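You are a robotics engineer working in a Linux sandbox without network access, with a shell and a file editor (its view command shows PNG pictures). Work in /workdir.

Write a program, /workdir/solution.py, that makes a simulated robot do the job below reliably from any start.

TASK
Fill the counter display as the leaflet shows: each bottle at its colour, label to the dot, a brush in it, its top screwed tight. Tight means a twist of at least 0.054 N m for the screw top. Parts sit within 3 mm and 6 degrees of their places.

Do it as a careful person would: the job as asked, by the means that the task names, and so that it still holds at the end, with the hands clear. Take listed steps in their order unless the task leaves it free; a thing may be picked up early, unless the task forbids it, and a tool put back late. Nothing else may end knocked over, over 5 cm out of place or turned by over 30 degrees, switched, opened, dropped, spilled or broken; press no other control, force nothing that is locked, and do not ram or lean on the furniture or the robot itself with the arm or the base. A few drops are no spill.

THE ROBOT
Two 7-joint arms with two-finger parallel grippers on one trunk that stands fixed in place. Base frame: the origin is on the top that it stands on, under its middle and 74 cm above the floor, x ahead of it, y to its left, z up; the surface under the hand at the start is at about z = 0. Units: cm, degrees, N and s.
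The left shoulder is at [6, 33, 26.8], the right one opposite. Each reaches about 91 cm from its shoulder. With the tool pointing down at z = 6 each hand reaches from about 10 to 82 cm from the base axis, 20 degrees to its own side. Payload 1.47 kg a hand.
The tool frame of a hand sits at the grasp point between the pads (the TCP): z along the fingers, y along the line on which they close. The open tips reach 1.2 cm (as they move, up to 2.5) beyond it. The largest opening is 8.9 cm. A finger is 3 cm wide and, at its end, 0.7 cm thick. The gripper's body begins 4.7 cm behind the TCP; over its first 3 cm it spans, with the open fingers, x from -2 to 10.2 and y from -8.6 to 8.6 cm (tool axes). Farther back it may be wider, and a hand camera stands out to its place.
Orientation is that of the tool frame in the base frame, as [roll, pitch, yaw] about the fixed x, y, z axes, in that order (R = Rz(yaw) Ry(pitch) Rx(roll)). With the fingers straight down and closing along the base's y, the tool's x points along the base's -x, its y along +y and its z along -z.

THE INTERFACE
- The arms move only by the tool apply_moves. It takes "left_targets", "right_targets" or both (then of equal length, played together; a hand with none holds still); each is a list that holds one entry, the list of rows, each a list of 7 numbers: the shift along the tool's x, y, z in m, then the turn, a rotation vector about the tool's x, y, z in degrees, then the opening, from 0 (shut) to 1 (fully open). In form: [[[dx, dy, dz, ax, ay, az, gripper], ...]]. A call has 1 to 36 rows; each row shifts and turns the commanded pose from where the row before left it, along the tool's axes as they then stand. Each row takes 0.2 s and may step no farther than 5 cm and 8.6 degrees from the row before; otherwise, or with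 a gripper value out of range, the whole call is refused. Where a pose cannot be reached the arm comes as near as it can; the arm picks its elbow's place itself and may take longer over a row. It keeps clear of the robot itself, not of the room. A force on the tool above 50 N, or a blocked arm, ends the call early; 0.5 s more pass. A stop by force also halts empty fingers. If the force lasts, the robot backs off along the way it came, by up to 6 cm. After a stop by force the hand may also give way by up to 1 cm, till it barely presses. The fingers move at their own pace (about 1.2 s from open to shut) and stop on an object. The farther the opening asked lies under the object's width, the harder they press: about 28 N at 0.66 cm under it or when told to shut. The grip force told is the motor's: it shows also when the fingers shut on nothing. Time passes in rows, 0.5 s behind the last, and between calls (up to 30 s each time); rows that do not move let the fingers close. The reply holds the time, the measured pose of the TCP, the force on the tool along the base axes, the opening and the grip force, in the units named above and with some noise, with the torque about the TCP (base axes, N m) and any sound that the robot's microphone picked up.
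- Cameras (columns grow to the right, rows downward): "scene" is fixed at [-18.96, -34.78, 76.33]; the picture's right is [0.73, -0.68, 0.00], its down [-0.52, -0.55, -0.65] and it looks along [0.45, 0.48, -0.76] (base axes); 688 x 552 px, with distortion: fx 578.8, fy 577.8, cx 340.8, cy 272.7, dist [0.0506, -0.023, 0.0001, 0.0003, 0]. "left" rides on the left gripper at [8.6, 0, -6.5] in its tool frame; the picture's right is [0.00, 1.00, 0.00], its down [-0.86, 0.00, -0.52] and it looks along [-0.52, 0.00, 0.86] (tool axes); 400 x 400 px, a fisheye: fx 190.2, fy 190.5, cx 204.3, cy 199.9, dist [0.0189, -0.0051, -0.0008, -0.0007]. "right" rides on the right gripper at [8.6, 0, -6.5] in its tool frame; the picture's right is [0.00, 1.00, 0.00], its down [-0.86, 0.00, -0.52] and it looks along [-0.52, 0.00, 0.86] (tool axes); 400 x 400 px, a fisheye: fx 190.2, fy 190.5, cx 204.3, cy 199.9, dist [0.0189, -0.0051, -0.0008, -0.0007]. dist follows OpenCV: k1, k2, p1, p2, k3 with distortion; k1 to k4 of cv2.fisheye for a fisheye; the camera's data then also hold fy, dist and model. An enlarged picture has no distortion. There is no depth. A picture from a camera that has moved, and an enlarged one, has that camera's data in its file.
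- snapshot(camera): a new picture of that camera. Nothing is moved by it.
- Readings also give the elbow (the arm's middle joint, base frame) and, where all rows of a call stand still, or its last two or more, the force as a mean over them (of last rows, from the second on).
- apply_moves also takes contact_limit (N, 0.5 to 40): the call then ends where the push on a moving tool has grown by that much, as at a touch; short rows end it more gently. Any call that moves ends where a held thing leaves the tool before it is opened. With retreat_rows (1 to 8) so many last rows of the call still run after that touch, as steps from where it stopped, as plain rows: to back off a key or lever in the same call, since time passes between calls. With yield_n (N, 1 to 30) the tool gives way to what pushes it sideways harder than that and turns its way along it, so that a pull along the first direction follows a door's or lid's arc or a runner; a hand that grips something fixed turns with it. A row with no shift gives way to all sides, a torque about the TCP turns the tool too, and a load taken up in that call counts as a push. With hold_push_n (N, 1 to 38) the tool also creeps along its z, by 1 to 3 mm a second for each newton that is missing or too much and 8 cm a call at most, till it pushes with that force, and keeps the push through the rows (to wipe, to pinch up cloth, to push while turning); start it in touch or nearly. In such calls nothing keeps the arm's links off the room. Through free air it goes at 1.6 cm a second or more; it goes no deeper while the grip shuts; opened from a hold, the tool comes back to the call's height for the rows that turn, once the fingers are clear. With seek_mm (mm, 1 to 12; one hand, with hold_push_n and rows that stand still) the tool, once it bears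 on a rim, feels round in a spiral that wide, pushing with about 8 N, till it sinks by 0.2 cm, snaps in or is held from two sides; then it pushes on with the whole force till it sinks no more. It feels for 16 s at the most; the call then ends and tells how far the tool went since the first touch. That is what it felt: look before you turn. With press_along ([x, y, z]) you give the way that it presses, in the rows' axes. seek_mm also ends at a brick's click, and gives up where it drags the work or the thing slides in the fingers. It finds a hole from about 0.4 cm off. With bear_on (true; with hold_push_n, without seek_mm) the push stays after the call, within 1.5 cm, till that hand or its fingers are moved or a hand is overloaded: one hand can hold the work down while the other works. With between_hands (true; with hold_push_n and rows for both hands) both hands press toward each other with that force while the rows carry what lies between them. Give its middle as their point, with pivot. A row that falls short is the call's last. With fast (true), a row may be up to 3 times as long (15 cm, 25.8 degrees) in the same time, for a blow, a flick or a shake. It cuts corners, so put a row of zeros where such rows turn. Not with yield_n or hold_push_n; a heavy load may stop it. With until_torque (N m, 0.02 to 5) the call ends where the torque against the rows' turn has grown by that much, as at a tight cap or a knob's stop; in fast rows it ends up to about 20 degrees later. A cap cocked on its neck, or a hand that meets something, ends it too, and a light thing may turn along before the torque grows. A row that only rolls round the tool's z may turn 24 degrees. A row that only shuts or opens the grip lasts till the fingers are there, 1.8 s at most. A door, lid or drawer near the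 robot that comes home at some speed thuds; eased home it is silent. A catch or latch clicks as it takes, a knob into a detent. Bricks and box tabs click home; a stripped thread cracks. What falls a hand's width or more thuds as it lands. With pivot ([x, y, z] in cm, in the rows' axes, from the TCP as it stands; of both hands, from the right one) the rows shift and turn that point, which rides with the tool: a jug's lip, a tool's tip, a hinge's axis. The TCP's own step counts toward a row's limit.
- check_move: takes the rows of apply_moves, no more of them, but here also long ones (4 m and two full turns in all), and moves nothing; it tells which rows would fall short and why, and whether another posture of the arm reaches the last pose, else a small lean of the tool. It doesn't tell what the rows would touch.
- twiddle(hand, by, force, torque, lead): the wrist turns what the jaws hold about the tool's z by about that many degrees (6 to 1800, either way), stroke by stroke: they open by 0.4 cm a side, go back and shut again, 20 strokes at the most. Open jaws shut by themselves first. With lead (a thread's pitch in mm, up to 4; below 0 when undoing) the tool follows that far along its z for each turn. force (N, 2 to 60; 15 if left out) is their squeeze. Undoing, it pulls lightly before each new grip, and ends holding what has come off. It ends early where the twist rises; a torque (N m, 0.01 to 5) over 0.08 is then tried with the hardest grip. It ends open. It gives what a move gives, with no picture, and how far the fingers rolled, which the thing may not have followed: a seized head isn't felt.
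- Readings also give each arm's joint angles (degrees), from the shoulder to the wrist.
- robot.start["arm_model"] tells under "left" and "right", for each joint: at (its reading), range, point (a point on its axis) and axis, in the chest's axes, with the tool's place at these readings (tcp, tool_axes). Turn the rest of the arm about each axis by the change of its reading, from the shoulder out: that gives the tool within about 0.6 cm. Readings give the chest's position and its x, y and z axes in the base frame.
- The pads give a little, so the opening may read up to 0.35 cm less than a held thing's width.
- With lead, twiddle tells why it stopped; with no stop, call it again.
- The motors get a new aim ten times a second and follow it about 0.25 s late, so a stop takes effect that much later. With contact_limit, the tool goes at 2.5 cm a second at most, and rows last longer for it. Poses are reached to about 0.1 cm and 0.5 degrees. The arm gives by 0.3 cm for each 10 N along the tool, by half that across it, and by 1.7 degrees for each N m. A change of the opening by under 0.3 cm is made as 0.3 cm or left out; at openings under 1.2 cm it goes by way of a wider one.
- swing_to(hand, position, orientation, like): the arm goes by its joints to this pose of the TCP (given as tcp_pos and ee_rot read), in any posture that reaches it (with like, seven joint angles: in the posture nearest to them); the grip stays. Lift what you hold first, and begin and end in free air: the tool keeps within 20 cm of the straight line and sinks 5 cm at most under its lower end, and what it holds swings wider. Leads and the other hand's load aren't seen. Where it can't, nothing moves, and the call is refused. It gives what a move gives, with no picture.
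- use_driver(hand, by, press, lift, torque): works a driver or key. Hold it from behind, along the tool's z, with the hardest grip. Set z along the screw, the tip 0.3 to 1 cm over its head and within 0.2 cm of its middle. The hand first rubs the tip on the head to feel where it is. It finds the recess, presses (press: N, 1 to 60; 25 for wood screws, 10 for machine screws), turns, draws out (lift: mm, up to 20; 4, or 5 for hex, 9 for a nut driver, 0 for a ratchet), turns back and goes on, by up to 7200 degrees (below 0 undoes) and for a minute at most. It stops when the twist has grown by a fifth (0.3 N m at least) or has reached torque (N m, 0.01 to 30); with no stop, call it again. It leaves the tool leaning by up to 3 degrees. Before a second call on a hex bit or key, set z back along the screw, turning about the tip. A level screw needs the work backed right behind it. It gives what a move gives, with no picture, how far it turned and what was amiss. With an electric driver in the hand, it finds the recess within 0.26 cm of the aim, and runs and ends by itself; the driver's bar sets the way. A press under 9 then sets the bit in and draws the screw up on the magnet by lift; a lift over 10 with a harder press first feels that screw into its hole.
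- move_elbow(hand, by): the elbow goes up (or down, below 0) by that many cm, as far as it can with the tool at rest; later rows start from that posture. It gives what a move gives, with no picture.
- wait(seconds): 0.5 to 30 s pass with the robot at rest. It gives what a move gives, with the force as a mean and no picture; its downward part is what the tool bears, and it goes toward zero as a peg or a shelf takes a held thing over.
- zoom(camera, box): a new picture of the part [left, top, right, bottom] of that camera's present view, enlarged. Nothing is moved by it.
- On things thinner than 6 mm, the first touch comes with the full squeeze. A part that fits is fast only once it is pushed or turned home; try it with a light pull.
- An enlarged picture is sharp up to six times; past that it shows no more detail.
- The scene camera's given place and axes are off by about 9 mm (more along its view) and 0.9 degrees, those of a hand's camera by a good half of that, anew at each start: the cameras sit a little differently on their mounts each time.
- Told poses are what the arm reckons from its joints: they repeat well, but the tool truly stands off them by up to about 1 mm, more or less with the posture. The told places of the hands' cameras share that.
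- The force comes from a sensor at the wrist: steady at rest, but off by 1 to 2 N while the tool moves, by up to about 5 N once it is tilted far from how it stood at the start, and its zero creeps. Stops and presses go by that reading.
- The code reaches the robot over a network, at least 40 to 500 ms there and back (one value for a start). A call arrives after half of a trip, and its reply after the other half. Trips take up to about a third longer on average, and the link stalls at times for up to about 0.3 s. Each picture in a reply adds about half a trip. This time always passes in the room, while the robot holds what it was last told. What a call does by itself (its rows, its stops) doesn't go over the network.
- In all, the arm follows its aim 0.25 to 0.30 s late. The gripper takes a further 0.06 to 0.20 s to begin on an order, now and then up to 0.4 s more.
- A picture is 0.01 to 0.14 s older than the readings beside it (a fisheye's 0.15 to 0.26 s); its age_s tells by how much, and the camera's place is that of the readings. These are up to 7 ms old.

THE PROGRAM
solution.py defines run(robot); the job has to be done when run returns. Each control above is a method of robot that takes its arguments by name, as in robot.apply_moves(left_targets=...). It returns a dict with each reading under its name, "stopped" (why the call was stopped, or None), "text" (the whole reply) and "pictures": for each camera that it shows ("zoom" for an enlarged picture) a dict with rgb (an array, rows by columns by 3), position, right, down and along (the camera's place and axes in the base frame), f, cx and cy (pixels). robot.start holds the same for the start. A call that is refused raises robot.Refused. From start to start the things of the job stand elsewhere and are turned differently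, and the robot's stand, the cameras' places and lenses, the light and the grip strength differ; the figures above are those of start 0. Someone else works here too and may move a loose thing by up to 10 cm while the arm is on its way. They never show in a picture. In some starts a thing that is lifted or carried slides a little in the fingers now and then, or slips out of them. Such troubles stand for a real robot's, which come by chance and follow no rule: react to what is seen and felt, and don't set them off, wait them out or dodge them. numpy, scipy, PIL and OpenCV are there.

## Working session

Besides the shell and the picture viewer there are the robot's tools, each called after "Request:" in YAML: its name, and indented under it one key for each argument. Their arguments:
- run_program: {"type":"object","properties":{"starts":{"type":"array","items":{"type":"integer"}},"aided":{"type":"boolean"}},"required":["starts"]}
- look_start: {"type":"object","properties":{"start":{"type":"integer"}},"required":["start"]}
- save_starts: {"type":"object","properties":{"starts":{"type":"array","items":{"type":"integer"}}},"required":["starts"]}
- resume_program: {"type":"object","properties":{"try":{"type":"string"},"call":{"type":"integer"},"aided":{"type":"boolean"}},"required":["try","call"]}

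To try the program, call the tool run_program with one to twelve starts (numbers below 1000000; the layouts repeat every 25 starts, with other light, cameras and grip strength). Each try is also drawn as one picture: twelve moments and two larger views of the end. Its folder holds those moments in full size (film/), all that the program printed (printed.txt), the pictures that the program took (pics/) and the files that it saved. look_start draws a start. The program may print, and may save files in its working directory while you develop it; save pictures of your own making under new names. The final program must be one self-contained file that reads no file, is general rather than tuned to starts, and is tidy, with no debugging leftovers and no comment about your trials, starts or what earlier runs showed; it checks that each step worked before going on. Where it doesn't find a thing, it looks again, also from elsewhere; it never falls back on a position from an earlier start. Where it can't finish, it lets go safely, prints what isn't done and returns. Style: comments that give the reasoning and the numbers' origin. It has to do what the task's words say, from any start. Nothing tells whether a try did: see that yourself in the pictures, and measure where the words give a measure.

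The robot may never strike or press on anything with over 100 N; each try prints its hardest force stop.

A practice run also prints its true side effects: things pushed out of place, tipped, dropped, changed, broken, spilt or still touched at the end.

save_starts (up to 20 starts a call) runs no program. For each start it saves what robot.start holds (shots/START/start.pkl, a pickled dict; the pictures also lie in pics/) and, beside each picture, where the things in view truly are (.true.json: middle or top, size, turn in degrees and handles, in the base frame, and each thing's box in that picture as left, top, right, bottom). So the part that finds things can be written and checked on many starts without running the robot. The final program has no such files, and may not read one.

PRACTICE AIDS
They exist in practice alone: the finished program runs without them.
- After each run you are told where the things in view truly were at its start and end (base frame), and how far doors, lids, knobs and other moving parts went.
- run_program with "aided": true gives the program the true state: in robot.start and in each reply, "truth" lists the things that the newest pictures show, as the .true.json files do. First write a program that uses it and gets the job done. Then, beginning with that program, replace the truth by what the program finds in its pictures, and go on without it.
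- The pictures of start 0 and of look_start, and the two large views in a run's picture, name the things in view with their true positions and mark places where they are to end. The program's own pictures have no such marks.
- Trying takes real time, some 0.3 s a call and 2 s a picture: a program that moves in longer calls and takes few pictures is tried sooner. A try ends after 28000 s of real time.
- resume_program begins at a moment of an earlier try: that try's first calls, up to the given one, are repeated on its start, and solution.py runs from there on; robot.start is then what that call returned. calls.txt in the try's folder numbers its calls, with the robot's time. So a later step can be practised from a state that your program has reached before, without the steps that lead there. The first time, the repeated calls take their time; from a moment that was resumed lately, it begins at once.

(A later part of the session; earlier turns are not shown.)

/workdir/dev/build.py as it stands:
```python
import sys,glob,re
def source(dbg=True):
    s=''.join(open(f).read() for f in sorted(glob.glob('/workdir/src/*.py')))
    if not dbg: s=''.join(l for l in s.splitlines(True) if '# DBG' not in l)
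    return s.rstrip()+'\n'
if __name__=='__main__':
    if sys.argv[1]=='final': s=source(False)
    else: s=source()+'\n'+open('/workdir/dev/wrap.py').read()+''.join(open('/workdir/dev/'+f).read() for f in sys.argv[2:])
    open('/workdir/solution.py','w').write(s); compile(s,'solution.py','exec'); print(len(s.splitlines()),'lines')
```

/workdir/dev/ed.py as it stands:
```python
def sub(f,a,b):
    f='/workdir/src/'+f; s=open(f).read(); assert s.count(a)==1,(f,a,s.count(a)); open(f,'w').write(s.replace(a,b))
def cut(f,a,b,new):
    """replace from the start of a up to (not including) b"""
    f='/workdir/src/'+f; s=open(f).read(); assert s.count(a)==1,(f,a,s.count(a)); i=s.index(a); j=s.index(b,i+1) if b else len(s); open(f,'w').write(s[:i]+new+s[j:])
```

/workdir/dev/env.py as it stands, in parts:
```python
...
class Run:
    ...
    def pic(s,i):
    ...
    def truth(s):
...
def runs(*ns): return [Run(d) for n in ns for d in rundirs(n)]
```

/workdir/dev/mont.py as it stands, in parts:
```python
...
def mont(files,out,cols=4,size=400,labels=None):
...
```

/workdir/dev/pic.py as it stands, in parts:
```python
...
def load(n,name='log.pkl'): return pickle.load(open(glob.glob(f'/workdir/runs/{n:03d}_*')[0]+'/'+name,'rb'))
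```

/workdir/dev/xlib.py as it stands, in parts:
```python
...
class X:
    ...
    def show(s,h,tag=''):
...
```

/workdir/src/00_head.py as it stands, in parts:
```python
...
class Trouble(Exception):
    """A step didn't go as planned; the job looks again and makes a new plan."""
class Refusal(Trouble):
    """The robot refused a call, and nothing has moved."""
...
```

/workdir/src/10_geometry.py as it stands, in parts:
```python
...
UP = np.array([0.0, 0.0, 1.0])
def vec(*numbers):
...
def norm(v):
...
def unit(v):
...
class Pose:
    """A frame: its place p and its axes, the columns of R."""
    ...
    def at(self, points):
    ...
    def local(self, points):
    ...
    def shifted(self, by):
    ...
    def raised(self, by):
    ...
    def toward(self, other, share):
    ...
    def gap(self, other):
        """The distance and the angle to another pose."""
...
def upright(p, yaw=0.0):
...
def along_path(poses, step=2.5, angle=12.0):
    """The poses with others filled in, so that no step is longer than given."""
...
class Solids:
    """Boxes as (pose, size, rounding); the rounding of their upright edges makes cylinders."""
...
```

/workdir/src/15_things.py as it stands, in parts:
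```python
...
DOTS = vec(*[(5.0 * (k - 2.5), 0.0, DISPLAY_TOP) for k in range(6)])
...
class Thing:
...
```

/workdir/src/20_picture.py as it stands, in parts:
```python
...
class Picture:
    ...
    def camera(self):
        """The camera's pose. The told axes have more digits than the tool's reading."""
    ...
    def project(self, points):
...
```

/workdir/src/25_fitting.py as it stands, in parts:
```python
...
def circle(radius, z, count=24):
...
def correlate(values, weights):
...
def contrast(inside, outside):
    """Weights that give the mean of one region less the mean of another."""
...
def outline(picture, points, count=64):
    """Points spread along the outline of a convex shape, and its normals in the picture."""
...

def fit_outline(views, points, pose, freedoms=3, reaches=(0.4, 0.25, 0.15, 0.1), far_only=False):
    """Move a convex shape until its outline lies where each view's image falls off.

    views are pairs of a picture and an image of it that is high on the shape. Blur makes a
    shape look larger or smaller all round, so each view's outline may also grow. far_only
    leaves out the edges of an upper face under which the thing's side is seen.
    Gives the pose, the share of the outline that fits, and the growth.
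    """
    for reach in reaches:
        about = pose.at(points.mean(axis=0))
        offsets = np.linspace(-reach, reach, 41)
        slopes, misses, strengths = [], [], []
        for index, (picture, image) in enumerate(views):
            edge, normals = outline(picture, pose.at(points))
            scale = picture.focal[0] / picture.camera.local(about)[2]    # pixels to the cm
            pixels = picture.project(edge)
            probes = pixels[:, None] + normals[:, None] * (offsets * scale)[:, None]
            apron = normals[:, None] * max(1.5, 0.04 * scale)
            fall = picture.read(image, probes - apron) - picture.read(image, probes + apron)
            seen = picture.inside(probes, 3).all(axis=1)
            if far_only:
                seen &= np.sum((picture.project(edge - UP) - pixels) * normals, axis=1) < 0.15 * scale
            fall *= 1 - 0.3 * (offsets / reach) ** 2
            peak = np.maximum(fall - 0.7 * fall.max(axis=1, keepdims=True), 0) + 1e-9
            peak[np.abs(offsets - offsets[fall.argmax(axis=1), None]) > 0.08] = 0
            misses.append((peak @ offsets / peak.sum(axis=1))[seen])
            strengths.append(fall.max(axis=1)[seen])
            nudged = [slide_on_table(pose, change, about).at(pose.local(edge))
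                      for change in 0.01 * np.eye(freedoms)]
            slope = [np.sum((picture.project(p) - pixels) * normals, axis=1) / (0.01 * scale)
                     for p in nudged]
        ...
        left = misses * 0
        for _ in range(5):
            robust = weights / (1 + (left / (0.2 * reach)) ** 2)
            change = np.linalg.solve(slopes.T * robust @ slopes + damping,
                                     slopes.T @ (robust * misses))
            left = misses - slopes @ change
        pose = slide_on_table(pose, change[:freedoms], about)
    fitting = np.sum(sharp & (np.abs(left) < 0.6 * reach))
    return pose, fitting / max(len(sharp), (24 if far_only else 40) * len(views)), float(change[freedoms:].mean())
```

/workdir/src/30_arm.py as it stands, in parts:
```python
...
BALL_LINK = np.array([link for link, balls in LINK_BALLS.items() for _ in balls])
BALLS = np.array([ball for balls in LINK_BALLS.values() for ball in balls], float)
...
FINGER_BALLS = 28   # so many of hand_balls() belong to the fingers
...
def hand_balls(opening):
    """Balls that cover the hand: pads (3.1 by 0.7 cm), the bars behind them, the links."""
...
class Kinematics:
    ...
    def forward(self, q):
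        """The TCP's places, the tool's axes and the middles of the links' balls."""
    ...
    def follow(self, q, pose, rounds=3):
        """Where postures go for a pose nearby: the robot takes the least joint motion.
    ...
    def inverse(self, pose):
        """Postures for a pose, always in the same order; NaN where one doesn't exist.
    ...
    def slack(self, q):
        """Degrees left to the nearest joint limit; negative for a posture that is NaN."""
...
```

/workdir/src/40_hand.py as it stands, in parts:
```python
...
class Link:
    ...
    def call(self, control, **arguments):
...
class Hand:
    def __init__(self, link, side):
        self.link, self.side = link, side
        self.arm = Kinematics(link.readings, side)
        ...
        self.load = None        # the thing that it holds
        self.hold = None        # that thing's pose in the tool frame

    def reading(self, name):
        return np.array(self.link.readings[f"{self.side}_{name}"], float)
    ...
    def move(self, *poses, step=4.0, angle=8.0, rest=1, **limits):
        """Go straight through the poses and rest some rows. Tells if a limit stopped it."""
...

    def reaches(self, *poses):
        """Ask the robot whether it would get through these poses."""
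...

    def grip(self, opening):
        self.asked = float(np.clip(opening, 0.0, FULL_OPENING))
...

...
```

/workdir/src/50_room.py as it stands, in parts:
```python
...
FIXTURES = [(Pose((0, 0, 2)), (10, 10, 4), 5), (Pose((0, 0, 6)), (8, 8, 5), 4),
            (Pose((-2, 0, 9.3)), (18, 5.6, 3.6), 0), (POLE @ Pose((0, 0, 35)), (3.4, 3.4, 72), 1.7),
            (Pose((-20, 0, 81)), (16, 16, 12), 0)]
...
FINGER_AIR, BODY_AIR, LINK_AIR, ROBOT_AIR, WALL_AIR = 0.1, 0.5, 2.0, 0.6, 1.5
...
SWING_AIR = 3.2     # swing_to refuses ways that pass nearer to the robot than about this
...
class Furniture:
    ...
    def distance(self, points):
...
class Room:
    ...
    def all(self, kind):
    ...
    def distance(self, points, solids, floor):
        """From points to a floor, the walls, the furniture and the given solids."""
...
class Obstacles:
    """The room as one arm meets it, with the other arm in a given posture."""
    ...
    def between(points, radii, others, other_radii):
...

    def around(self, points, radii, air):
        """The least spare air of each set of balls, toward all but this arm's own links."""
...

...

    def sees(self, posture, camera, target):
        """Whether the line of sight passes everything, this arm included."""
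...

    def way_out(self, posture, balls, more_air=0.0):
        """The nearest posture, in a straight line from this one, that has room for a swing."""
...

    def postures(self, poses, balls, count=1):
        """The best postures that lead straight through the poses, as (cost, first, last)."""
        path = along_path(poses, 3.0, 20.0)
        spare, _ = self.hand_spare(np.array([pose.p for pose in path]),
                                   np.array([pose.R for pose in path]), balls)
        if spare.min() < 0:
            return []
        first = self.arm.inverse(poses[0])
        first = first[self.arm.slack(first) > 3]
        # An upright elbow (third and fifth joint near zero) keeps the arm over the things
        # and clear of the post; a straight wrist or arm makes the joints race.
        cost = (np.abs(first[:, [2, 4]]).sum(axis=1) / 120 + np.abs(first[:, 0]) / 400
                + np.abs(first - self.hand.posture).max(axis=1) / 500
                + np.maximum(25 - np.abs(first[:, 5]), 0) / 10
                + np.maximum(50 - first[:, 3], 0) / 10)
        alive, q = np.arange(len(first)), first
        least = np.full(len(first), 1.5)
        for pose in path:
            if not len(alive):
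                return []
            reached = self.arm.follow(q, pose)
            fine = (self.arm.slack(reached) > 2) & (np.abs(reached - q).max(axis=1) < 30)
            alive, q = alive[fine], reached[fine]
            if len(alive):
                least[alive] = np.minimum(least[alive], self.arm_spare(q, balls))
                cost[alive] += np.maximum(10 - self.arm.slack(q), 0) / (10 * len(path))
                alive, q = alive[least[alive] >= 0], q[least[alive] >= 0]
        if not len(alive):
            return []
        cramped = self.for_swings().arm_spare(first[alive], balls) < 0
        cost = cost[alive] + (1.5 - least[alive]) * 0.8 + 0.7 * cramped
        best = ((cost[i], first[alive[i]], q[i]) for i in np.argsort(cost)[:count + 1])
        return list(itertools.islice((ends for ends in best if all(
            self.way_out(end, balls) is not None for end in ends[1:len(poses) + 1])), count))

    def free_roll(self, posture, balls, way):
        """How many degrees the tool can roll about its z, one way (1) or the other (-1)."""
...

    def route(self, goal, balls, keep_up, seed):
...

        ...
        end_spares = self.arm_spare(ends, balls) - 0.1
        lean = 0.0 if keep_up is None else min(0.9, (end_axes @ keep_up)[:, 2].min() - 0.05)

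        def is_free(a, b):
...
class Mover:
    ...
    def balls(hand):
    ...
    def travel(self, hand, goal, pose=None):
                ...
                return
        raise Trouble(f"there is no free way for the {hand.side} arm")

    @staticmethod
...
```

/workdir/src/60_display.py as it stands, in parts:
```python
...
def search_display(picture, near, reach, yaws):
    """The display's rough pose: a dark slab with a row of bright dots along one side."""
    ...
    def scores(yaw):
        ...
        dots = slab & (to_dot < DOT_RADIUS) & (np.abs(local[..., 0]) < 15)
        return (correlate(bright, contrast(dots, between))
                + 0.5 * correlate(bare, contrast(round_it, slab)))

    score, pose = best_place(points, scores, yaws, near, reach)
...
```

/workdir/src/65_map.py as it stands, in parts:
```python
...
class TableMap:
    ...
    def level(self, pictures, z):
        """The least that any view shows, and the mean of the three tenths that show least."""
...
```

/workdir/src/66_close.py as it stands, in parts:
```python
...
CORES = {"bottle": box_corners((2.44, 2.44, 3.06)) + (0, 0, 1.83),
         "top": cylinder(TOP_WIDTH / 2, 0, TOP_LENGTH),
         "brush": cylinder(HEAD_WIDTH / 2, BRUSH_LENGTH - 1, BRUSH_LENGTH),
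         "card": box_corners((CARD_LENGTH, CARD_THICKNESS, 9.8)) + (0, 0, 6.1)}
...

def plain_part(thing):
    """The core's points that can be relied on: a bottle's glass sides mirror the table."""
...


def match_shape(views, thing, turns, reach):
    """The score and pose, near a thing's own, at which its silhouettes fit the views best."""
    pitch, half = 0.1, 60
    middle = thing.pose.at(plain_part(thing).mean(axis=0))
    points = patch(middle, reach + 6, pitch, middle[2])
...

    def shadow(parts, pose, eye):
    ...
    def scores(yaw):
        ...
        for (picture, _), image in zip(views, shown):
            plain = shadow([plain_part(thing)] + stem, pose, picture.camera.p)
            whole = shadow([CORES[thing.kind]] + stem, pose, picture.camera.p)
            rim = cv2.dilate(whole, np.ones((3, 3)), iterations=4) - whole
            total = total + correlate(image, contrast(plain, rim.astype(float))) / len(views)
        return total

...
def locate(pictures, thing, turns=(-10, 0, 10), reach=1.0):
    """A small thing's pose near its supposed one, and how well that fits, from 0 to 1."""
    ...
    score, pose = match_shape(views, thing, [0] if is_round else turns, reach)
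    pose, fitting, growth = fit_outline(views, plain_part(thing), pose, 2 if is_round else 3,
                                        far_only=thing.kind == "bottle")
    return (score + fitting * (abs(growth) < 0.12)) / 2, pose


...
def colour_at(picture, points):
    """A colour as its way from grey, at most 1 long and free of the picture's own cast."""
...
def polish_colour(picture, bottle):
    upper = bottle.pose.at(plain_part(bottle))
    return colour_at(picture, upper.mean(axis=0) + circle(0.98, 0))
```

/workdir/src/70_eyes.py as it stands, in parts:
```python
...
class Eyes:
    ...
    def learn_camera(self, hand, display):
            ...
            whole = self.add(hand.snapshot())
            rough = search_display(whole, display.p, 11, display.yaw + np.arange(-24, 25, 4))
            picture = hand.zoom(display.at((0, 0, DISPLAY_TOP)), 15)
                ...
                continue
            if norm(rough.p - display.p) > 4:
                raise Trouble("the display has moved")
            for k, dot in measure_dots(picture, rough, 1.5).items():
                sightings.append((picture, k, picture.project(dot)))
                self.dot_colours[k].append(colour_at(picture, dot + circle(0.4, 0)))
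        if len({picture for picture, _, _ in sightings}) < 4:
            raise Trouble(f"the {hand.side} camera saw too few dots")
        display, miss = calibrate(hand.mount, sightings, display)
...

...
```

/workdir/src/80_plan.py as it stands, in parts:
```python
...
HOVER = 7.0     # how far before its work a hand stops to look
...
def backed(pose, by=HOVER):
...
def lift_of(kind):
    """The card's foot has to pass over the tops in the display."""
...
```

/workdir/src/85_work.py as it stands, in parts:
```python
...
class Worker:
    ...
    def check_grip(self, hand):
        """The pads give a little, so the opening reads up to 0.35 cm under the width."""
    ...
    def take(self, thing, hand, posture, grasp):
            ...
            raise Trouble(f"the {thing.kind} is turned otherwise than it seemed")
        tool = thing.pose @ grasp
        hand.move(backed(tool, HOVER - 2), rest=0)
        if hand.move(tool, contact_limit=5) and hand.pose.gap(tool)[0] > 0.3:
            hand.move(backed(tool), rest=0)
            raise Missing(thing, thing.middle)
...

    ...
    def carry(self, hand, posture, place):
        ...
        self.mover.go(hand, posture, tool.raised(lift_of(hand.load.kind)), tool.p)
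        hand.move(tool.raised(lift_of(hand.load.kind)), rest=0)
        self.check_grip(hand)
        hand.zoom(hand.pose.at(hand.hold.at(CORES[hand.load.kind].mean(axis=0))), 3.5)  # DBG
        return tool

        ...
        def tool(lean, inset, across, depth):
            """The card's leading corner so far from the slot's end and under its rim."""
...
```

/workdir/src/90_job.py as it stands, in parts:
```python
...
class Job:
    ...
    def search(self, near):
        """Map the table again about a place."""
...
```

View /workdir/view/a.png

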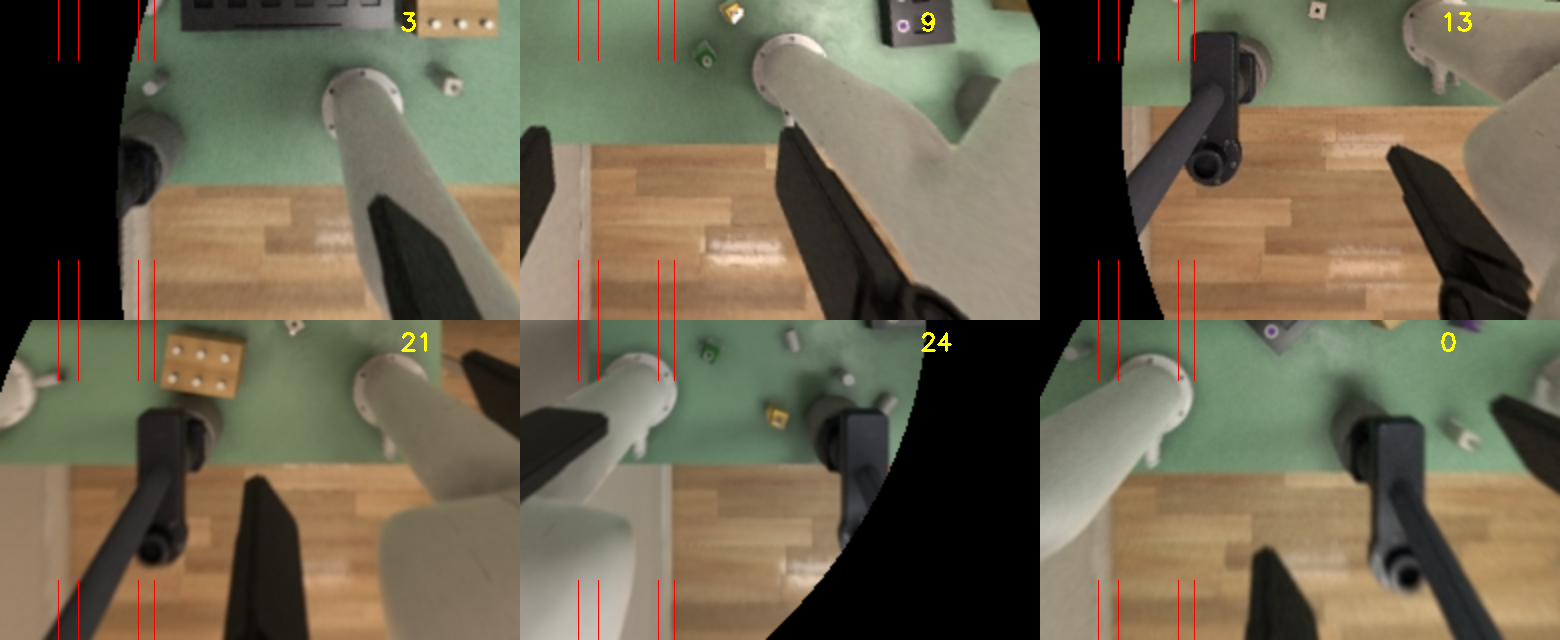

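```bash
cd /workdir/dev; cat > u3.py <<'E'
from env import *
import re
r=runs(20)[2]
class L: readings=dict(r.start,pictures={'left':None,'right':None})
H={s:Hand(L,s) for s in('left','right')}
rows=[]
for n in (0,3):
  for o in pickle.load(open(f'/workdir/runs/021_start{n}/cm.pkl','rb')):
    m=re.search(r"\(row (\d+): ([^;]*); short by ([\d.]+) cm",o['text'])
    path=[Pose(*p) for p in o['path']]; arm=H[o['side']].arm; oth=H['left' if o['side']=='right' else 'right'].arm
    k=int(m[1]) if m else len(path); q=o['q'][None]; Q=[]
    for p in path[1:k]:
        q=arm.follow(q,p,6); Q.append(q[0])
    body=bool(m and 'body' in m[2])
    if body: Q.append(arm.follow(q,path[k].toward(path[k-1],min(1,float(m[3])/max(path[k].gap(path[k-1])[0],.01))),6)[0])
    if not Q or np.isnan(Q).any(): continue
    Q=np.array(Q); tcp,R,links=arm.forward(Q); b=hand_balls(o['w']); pts=tcp[:,None]+b[:,:3]@R.swapaxes(1,2)
    ol=oth.forward(o['oq'][None])[2]
    G={'fing':(pts[:,:28],b[:28,3]),'body':(pts[:,28:35],b[28:35,3]),'cam':(pts[:,35:37],b[35:37,3]),'box':(pts[:,37:],b[37:,3]),'l6':(links[:,BALL_LINK==6],BALLS[BALL_LINK==6,3]),'l5':(links[:,BALL_LINK==5],BALLS[BALL_LINK==5,3]),'l34':(links[:,(BALL_LINK==4)|(BALL_LINK==3)],BALLS[(BALL_LINK==4)|(BALL_LINK==3),3])}
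    own=FIXTURES[5:8] if o['side']=='right' else FIXTURES[8:]; far=FIXTURES[5:8] if o['side']=='left' else FIXTURES[8:]
    D={}
    for g,(P,rr) in G.items():
        for nm,S in (('post',FIXTURES[:3]),('pole',FIXTURES[3:5]),('col',own),('ocol',far)): D[g+'-'+nm]=(Solids(S).distance(P)-rr).min(axis=1)
        D[g+'-oarm']=Obstacles.between(P,rr,ol,BALLS[:,3])
        if g!='l34':
            for l in (1,2) if g!='l5' else (1,): D[g+'-L%d'%l]=Obstacles.between(P,rr,links[:,BALL_LINK==l],BALLS[BALL_LINK==l,3])
    rows.append((body,D,Q,o))
pickle.dump(rows,open('/tmp/cm.pkl','wb'))
keys=list(rows[0][1]); 
passed={k:sorted(D[k][:-1].min() if body else D[k].min() for body,D,Q,o in rows if len(Q)>1)[:3] for k in keys}
from collections import defaultdict
by=defaultdict(list)
for body,D,Q,o in rows:
    if body: k=min(keys,key=lambda k:D[k][-1]); by[k].append(D[k][-1])
for k in keys:
    if by[k] or passed[k][0]<4: print(k,'passed',np.array(passed[k]).round(1),'stopped',len(by[k]),np.percentile(by[k],[0,25,50,75,100]).round(1) if by[k] else '')
E
python3 u3.py
```

```text
fing-post passed [-3.3 -3.1 -2.6] stopped 26 [-3.3 -2.1 -1.7 -0.9  6.9]
fing-pole passed [-1.3 -0.8 -0.7] stopped 0 
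fing-col passed [0.5 0.7 0.9] stopped 9 [1.7 2.5 2.9 3.3 5.6]
fing-ocol passed [1.1 1.7 1.8] stopped 10 [1.1 1.7 1.9 2.5 3.5]
fing-oarm passed [2.2 2.3 2.6] stopped 1 [2.2 2.2 2.2 2.2 2.2]
fing-L1 passed [0.3 1.6 1.8] stopped 6 [1.6 1.8 2.  2.4 3.3]
body-post passed [-4.8 -3.8 -3.3] stopped 17 [-4.8 -2.8 -2.3 -1.3 -0.3]
body-pole passed [-3.9 -3.9 -2.4] stopped 1 [-4.1 -4.1 -4.1 -4.1 -4.1]
body-col passed [-2.8 -2.1 -0.7] stopped 0 
body-ocol passed [2.2 2.2 2.3] stopped 0 
body-oarm passed [2.  2.2 2.5] stopped 1 [2. 2. 2. 2. 2.]
body-L1 passed [-3.4 -3.2 -2.3] stopped 5 [1.4 2.2 2.4 3.5 4.3]
body-L2 passed [-2.8 -1.5 -1.4] stopped 2 [-1.5 -0.3  0.8  1.9  3.1]
cam-post passed [-3.7 -2.9 -2.6] stopped 13 [-3.7 -1.5 -1.  -0.3  1.7]
cam-pole passed [-0.7 -0.7 -0.7] stopped 6 [-0.8 -0.6 -0.6 -0.4 -0.2]
cam-col passed [-3.6 -2.5 -2. ] stopped 12 [-3.7 -1.8  1.4  2.6  3.2]
cam-ocol passed [0.4 0.5 0.6] stopped 9 [0.3 0.5 1.1 1.7 1.9]
cam-oarm passed [0.4 0.5 0.9] stopped 8 [0.4 0.7 1.1 1.5 2.3]
cam-L1 passed [-1.2 -1.1 -1. ] stopped 19 [-0.6  0.7  1.7  2.6  4.1]
cam-L2 passed [-0.5 -0.2 -0.2] stopped 6 [-0.2  0.4  2.3  3.1  4.1]
box-post passed [-2.1 -0.9 -0.9] stopped 1 [3.8 3.8 3.8 3.8 3.8]
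box-pole passed [-3.2 -3.1 -3. ] stopped 2 [-1.9 -1.8 -1.8 -1.8 -1.7]
box-col passed [-0.9 -0.5  0.2] stopped 0 
box-ocol passed [1.2 1.4 1.5] stopped 2 [1.4 1.4 1.4 1.5 1.5]
box-oarm passed [1.7 2.  2. ] stopped 1 [1.7 1.7 1.7 1.7 1.7]
box-L1 passed [-2.  -1.8 -1.5] stopped 2 [-2. -2. -2. -2. -2.]
box-L2 passed [0.6 2.1 2.3] stopped 0 
l6-post passed [1.9 3.6 4.4] stopped 0 
l6-pole passed [-3.5 -3.4 -2.8] stopped 4 [-2.8 -0.5  1.2  2.1  2.4]
l6-col passed [0.8 1.1 1.2] stopped 0 
l6-oarm passed [-1.9 -0.4  0.7] stopped 0 
l6-L1 passed [-7.1 -6.8 -6.3] stopped 24 [-6.8 -5.  -2.9  0.5  4. ]
l6-L2 passed [-4.  -3.9 -3.7] stopped 34 [-4.1  0.1  1.2  2.8  5.8]
l5-pole passed [-3.5 -3.5 -3.2] stopped 9 [-3.5 -2.5 -2.2 -1.3  1.4]
l5-col passed [1.3 2.5 3.1] stopped 0 
l5-oarm passed [-0.6 -0.3 -0.3] stopped 0 
l5-L1 passed [-5.9 -5.2 -4.4] stopped 32 [-5.2 -1.6  0.9  2.5  4.1]
l34-post passed [-0.2 -0.1 -0. ] stopped 3 [3.2 3.2 3.3 5.  6.8]
l34-pole passed [-5.9 -5.3 -4.7] stopped 11 [-4.1 -2.2 -0.   2.4  3.8]
l34-col passed [3.1 8.8 9. ] stopped 0 
```

```bash
cd /workdir/dev; cat > p1.py <<'E'
from ed import *
sub('60_display.py','''        return (correlate(bright, contrast(dots, between))
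                + 0.5 * correlate(bare, contrast(round_it, slab)))
''','''        # Bare table inside the slab counts heavily: the dots alone also fit a pitch further on.
        return (correlate(bright, contrast(dots, between))
                + correlate(bare, 0.5 * round_it / round_it.sum() - 1.5 * slab / slab.sum()))
''')
sub('70_eyes.py','search_display(whole, display.p, 11, display.yaw + np.arange(-24, 25, 4))','search_display(whole, display.p, 2.5, display.yaw + np.arange(-8, 9, 4))')
sub('70_eyes.py','''            if norm(rough.p - display.p) > 4:
                raise Trouble("the display has moved")
''','')
sub('70_eyes.py','''        if len({picture for picture, _, _ in sightings}) < 4:
''','''        if (len({picture for picture, _, _ in sightings}) < 4
                or len({k for _, k, _ in sightings}) < len(DOTS)):
''')
cut('50_room.py','    def around(self','    def sees(','''    def airs_of(self, points, radii, air):
        """For each set of balls, the spare air in the room and the distance to the robot."""
        return ((self.room.distance(points, self.solids, self.floor) - radii - air).min(axis=-1),
                np.minimum((self.fixtures.distance(points) - radii).min(axis=-1) + 0.4,
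                           self.between(points, radii, *self.other)))

    def hand_airs(self, tcp, R, balls):
        points = tcp[:, None] + balls[:, :3] @ R.swapaxes(1, 2)
        air = np.full(len(balls), BODY_AIR)
        air[:FINGER_BALLS] = FINGER_AIR
        return (*self.airs_of(points, balls[:, 3], air), points)

    def arm_airs(self, q, balls):
        tcp, R, links = self.arm.forward(q)
        *airs, points = self.hand_airs(tcp, R, balls)
        moving = BALL_LINK >= 3
        room, robot = np.minimum(airs, self.airs_of(links[:, moving], BALLS[moving, 3], LINK_AIR))
        ends = [(points, balls[:, 3], 4), (links[:, BALL_LINK == 6], BALLS[BALL_LINK == 6, 3], 3),
                (links[:, BALL_LINK == 5], BALLS[BALL_LINK == 5, 3], 1)]
        for middles, radii, last_link in ends:
            inner = BALL_LINK <= last_link
            robot = np.minimum(robot, self.between(middles, radii, links[:, inner], BALLS[inner, 3]))
        return room, robot

    def arm_spare(self, q, balls):
        """The spare air in each posture; below zero, something is too close."""
        room, robot = self.arm_airs(q, balls)
        return np.minimum(room, 2 * (robot - self.robot_air))

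''')
cut('50_room.py','    def postures(self','    def free_roll(','''    def postures(self, poses, balls, count=1):
        """The best postures that lead straight through the poses, as (cost, first, last)."""
        path = along_path(poses, 3.0, 20.0)
        room, robot, _ = self.hand_airs(np.array([pose.p for pose in path]),
                                        np.array([pose.R for pose in path]), balls)
        if room.min() < 0 or robot.min() < ROBOT_AIR:
            return []
        first = self.arm.inverse(poses[0])
        first = first[self.arm.slack(first) > 3]
        # An upright elbow (third and fifth joint near zero) keeps the arm over the things
        # and clear of the post; a straight wrist or arm makes the joints race.
        cost = (np.abs(first[:, [2, 4]]).sum(axis=1) / 120 + np.abs(first[:, 0]) / 400
                + np.abs(first - self.hand.posture).max(axis=1) / 500
                + np.maximum(25 - np.abs(first[:, 5]), 0) / 10
                + np.maximum(50 - first[:, 3], 0) / 10)
        for failed in self.hand.failed_postures:
            cost += 6 * np.maximum(1 - np.abs(first - failed).max(axis=1) / 40, 0)
        alive, q = np.arange(len(first)), first
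        least = np.tile(vec(1.5, SWING_AIR + 0.5), (len(first), 1))
        for pose in path:
            if not len(alive):
                return []
            reached = self.arm.follow(q, pose)
            fine = (self.arm.slack(reached) > 2) & (np.abs(reached - q).max(axis=1) < 30)
            alive, q = alive[fine], reached[fine]
            if len(alive):
                least[alive] = np.minimum(least[alive], np.transpose(self.arm_airs(q, balls)))
                cost[alive] += np.maximum(10 - self.arm.slack(q), 0) / (10 * len(path))
                fine = np.all(least[alive] >= (0, ROBOT_AIR), axis=1)
                alive, q = alive[fine], q[fine]
        cost = cost[alive] + (vec(1.5, SWING_AIR + 0.5) - least[alive]) @ (0.8, 1.0)
        best = ((cost[i], first[alive[i]], q[i]) for i in np.argsort(cost)[:count + 1])
        return list(itertools.islice((ends for ends in best if all(
            self.way_out(end, balls) is not None for end in ends[1:len(poses) + 1])), count))

''')
sub('50_room.py','''        lean = 0.0 if keep_up is None else min(0.9, (end_axes @ keep_up)[:, 2].min() - 0.05)
''','''        # The wrist can't change over to its other side (the sixth joint's sign) without a lean.
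        lean = 0.9 if start[5] * goal[5] > 0 and seed < 2 else 0.35
        if keep_up is not None:
            lean = min(lean, (end_axes @ keep_up)[:, 2].min() - 0.05)
''')
sub('50_room.py','''                return
        raise Trouble(f"there is no free way''','''                return
        hand.failed_postures.append(goal)
        raise Trouble(f"there is no free way''')
sub('40_hand.py','''        self.hold = None        # that thing's pose in the tool frame
''','''        self.hold = None        # that thing's pose in the tool frame
        self.failed_postures = []
''')
cut('40_hand.py','    def reaches(self','    def grip(','''    def check_reach(self, *poses):
        """Ask the robot whether it would get through these poses: it keeps clear of itself."""
        rows = self.rows(along_path([self.aim, *poses], 2.0, 20.0))
        reply = self.link.call("check_move", **{f"{self.side}_targets": [rows]})
        if "fall short" in reply["text"]:
            self.failed_postures.append(self.posture)
            raise Refusal(f"the {self.side} arm would fall short from this posture")

''')
sub('85_work.py','''        tool = thing.pose @ grasp
        hand.move(backed(tool, HOVER - 2), rest=0)
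''','''        tool = thing.pose @ grasp
        hand.check_reach(backed(tool), tool, tool.raised(lift_of(thing.kind)))
        hand.move(backed(tool, HOVER - 2), rest=0)
''')
sub('85_work.py','''        hand.move(tool.raised(lift_of(hand.load.kind)), rest=0)
        self.check_grip(hand)
''','''        hand.move(tool.raised(lift_of(hand.load.kind)), rest=0)
        self.check_grip(hand)
        hand.check_reach(tool, backed(tool))
''')
sub('66_close.py','''            total = total + correlate(image, contrast(plain, rim.astype(float))) / len(views)
''','''            total = total + correlate(image, contrast(plain + SIDEW * whole, rim * 1.0)) / len(views)
''')
sub('66_close.py','def plain_part(','SIDEW = 0.5\ndef plain_part(')
E
python3 p1.py; cat > u4.py <<'E'
from env import *
import env
items=[]
for r in runs(19,20):
    T=[t for t in r.truth() if t['name']=='square bottle' and t['centre'][2]<3]
    for i,e in enumerate(r.log):
        if e['args'] and not e['load'] and e['args'][1]<6:
            t=min(T,key=lambda t:norm(vec(*t['centre'])[:2]-e['args'][0][:2]))
            if norm(vec(*t['centre'])[:2]-e['args'][0][:2])<1.5: items.append((r.n,r.pic(i),t))
print(len(items))
for w in (0,.5,1,3):
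    env.SIDEW=w; out=[]
    for n,p,t in items:
        th=Thing('bottle',upright(vec(*t['centre'])*(1,1,0),t['yaw'])); s,pose=locate([p],th)
        out.append((s,pose.gap(th.pose)[0],unit(p.camera.p-th.middle)[2],pose.gap(th.pose)[1]))
    out=np.array(out); bad=out[:,1]>.25
    print(w,'bad',bad.sum(),out[bad].round(2).tolist()[:6],'score pct',np.percentile(out[:,0],[0,2,10,50]),'err',np.percentile(out[:,1],[50,90]),'yaw',np.percentile(out[:,3],[50,90,100]))
E
python3 u4.py
```

```text
158
0 bad 6 [[0.67, 1.52, 0.76, 14.07], [0.82, 0.55, 0.76, 8.35], [0.67, 0.94, 0.82, 1.13], [0.65, 0.79, 0.82, 4.62], [0.63, 1.46, 0.82, 6.89], [0.53, 0.73, 0.71, 7.2]] score pct [0.53 0.64 0.7  0.86] err [0.09 0.15] yaw [ 0.39  2.31 15.92]
0.5 bad 2 [[0.81, 0.55, 0.76, 8.46], [0.54, 0.43, 0.71, 6.69]] score pct [0.54 0.67 0.72 0.85] err [0.08 0.14] yaw [0.38 1.22 8.46]
1 bad 2 [[0.8, 0.55, 0.76, 8.46], [0.55, 0.43, 0.71, 6.69]] score pct [0.55 0.66 0.72 0.85] err [0.08 0.14] yaw [0.38 1.21 8.46]
3 bad 3 [[0.78, 0.56, 0.76, 8.89], [0.78, 0.44, 0.88, 0.3], [0.52, 0.73, 0.71, 7.26]] score pct [0.52 0.65 0.71 0.84] err [0.09 0.15] yaw [0.37 1.43 8.89]
```

```bash
cd /workdir/dev; cat > p2.py <<'E'
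from ed import *
sub('66_close.py','SIDEW = 0.5\n','')
sub('66_close.py','plain + SIDEW * whole, rim * 1.0','plain + whole, rim * 1.0')
E
python3 p2.py; cat > u4.py <<'E'
from env import *
import env
items=[]
for r in runs(19,20):
    T=[t for t in r.truth() if t['name']=='square bottle' and t['centre'][2]<3]
    for i,e in enumerate(r.log):
        if e['args'] and not e['load'] and e['args'][1]<6:
            t=min(T,key=lambda t:norm(vec(*t['centre'])[:2]-e['args'][0][:2]))
            if norm(vec(*t['centre'])[:2]-e['args'][0][:2])<1.5: items.append((r.n,r.pic(i),t))
rnd=np.random.default_rng(0)
for off in (0.1,.5,1,2):
    out=[]
    for n,p,t in items:
        true=upright(vec(*t['centre'])*(1,1,0),t['yaw']); th=Thing('bottle',true.shifted(level(rnd.uniform(0,360))*off)); s,pose=locate([p],th,[0],0.2)
        out.append((s,pose.gap(true)[0],pose.gap(true)[1]))
    out=np.array(out); bad=out[:,1]>.25
    print(off,'bad',bad.sum(),'bad scores',np.sort(out[bad,0])[::-1][:5],'good scores',np.sort(out[~bad,0])[:5],'yaw',np.sort(out[~bad,2])[::-1][:4])
E
python3 u4.py
```

```text
0.1 bad 2 bad scores [0.77 0.59] good scores [0.58 0.62 0.65 0.65 0.65] yaw [20.25  6.61  5.51  5.26]
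0.5 bad 9 bad scores [0.74 0.73 0.63 0.62 0.56] good scores [0.45 0.49 0.56 0.56 0.58] yaw [20.41 13.3   5.06  4.76]
1 bad 153 bad scores [0.62 0.61 0.6  0.6  0.59] good scores [0.5  0.54 0.61 0.63 0.66] yaw [5.07 2.64 0.32 0.28]
2 bad 158 bad scores [0.64 0.49 0.45 0.44 0.44] good scores [] yaw []
```

```bash
cd /workdir/dev; cat >> u4.py <<'E'
ims=[];labs=[]
for n,p,t in items:
    th=Thing('bottle',upright(vec(*t['centre'])*(1,1,0),t['yaw'])); s,pose=locate([p],th,[0],.2); d,a=pose.gap(th.pose)
    if d>.2 or a>3 or s<.66:
        im=np.hstack([p.rgb[:,:,::-1]]).copy(); im2=cv2.cvtColor(np.uint8(p.tinted*255),8)
        for P,c in((th.pose,(0,255,0)),(pose,(0,0,255))): cv2.polylines(im2,[cv2.convexHull(np.int32(p.project(P.at(plain_part(th)))))],True,c,1)
        ims+=[im,im2]; labs+=['%d el%.2f s%.2f d%.2f a%.0f'%(n,unit(p.camera.p-th.middle)[2],s,d,a),'']
mont(ims[:24],'/workdir/view/a.png',6,250,labs)
E
sed -i 's/for off in (0.1,.5,1,2)/for off in ()/' u4.py; python3 u4.py
```

```text
(no output)
```

View /workdir/view/a.png

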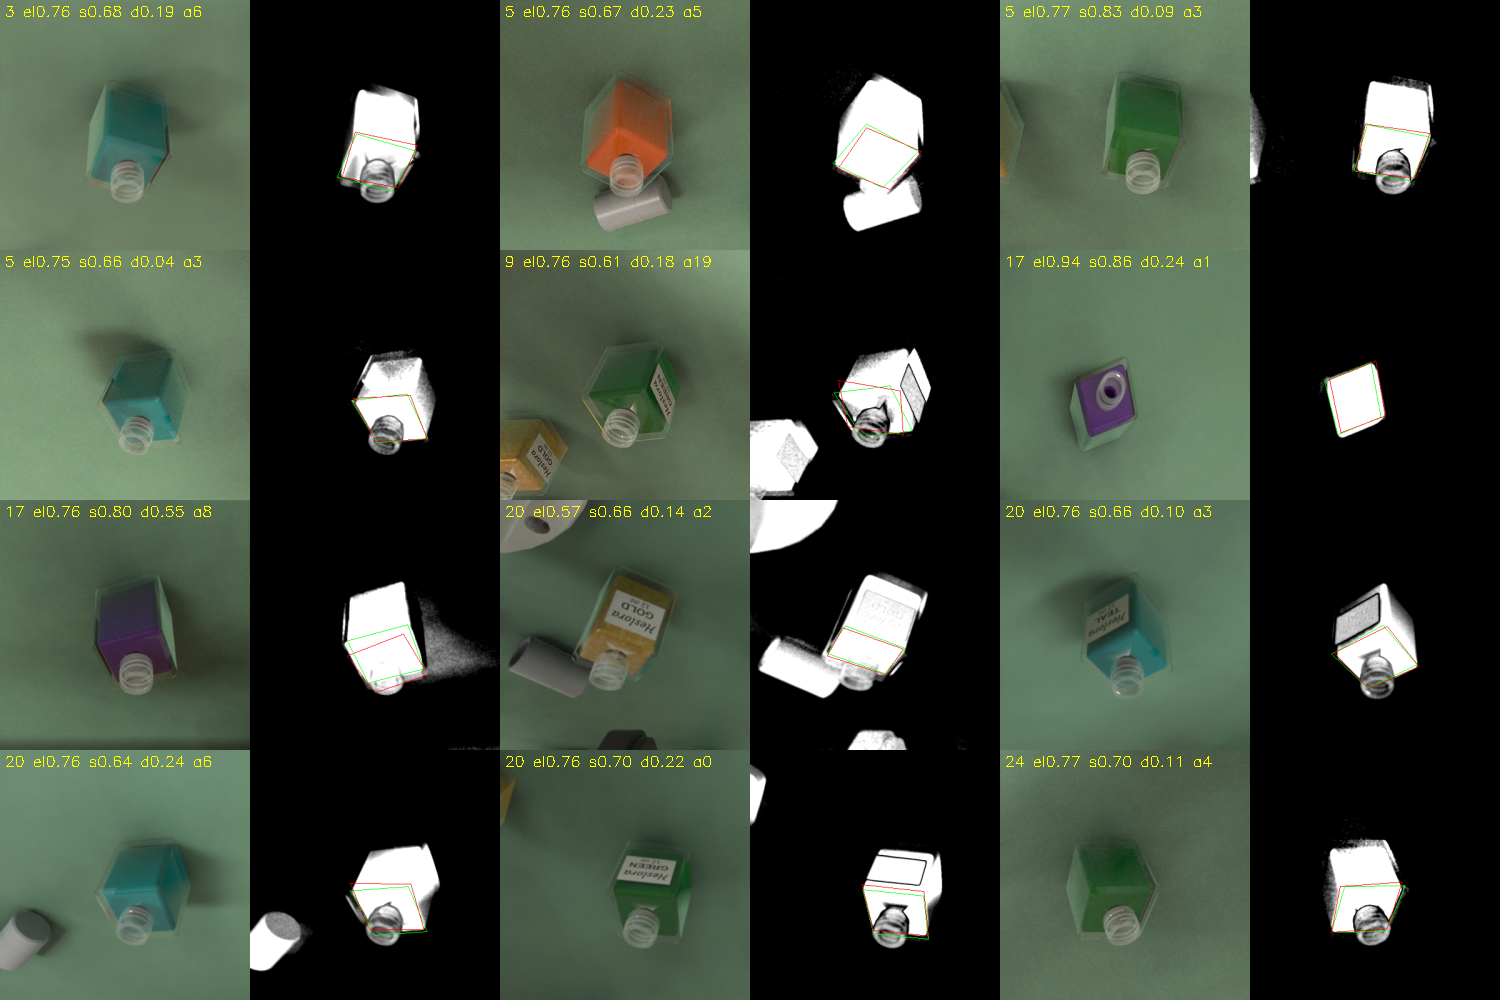

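```bash
cd /workdir/dev; cat > p3.py <<'E'
from ed import *
sub('25_fitting.py','''def fit_outline(views, points, pose, freedoms=3, reaches=(0.4, 0.25, 0.15, 0.1), far_only=False):''','''def facing(corners, eye, least):
    """The corners of those faces of a box that an eye sees at more than this cosine."""
    middle = corners.mean(axis=0)
    return corners[(np.sign(corners - middle) * unit(eye - middle)).max(axis=1) > least]


# Glass mirrors the table when it is seen at a cosine under the first of these numbers, and
# shows what is behind it over the second. Between them it may do either.
MIRRORS, SHOWS = 0.21, 0.45


def fit_outline(views, points, pose, freedoms=3, reaches=(0.4, 0.25, 0.15, 0.1), glass=False):''')
sub('25_fitting.py',''' so each view's outline may also grow. far_only
    leaves out the edges of an upper face under which the thing's side is seen.
''',''' so each view's outline may also grow. Of a box
    behind glass, only the edges count that are sure to show.
''')
sub('25_fitting.py','''            edge, normals = outline(picture, pose.at(points))
''','''            eye = pose.local(picture.camera.p)
            edge, normals = outline(picture, pose.at(facing(points, eye, SHOWS) if glass else points))
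''')
sub('25_fitting.py','''            if far_only:
                seen &= np.sum((picture.project(edge - UP) - pixels) * normals, axis=1) < 0.15 * scale
''','''            if glass:
                unsure = picture.project(pose.at(facing(points, eye, MIRRORS)))
                seen &= normals @ unsure.T.max(axis=1) * 0 + (normals @ unsure.T).max(axis=1) - np.sum(normals * pixels, axis=1) < 0.15 * scale
'''.replace("normals @ unsure.T.max(axis=1) * 0 + ",""))
sub('25_fitting.py','(24 if far_only else 40)','(24 if glass else 40)')
cut('66_close.py','def plain_part(','def match_shape(','')
sub('66_close.py','middle = thing.pose.at(plain_part(thing).mean(axis=0))','core = CORES[thing.kind]\n    middle = thing.pose.at(core.mean(axis=0))')
sub('66_close.py','''            plain = shadow([plain_part(thing)] + stem, pose, picture.camera.p)
            whole = shadow([CORES[thing.kind]] + stem, pose, picture.camera.p)
''','''            eye = picture.camera.p
            plain = whole = shadow([core] + stem, pose, eye)
            if thing.kind == "bottle":
                plain = shadow([facing(core, pose.local(eye), SHOWS)] + stem, pose, eye)
''')
sub('66_close.py','contrast(plain + whole, rim * 1.0)','contrast(plain, rim * 1.0)')
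sub('66_close.py','''plain_part(thing), pose, 2 if is_round else 3,
                                        far_only=''','''CORES[thing.kind], pose, 2 if is_round else 3,
                                        glass=''')
sub('66_close.py','''    upper = bottle.pose.at(plain_part(bottle))
    return colour_at(picture, upper.mean(axis=0) + circle(0.98, 0))''','''    upper = bottle.pose.at(facing(CORES["bottle"], bottle.pose.local(100 * UP + bottle.middle), 0.9))
    return colour_at(picture, upper.mean(axis=0) + circle(0.98, 0))''')
E
python3 p3.py; sed -i 's/for off in ()/for off in (0.1,.5,1,2)/; s/plain_part(th)/facing(CORES["bottle"],P.local(p.camera.p),SHOWS)/; s/,.yaw.,np.sort(out\[~bad,2\])\[::-1\]\[:4\])/,"yaw",np.sort(out[~bad,2])[::-1][:4],"err",np.percentile(out[:,1],[50,90]))/; s/locate(\[p\],th,\[0\],0\?.2)/locate([p],th)/' u4.py; python3 u4.py
```

```text
0.1 bad 10 bad scores [0.8  0.8  0.7  0.69 0.68] good scores [0.52 0.53 0.59 0.6  0.6 ] yaw [10.23 10.11  9.98  9.16] err [0.1 0.2]
0.5 bad 9 bad scores [0.8  0.79 0.69 0.69 0.69] good scores [0.51 0.54 0.57 0.58 0.6 ] yaw [10.29  9.99  9.95  9.85] err [0.1  0.19]
1 bad 12 bad scores [0.79 0.78 0.68 0.67 0.67] good scores [0.5  0.51 0.56 0.59 0.59] yaw [10.24  9.7   9.68  9.17] err [0.1  0.22]
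2 bad 155 bad scores [0.7  0.64 0.61 0.57 0.57] good scores [0.44 0.44 0.67] yaw [18.15  1.52  0.64] err [1.03 1.35]
```

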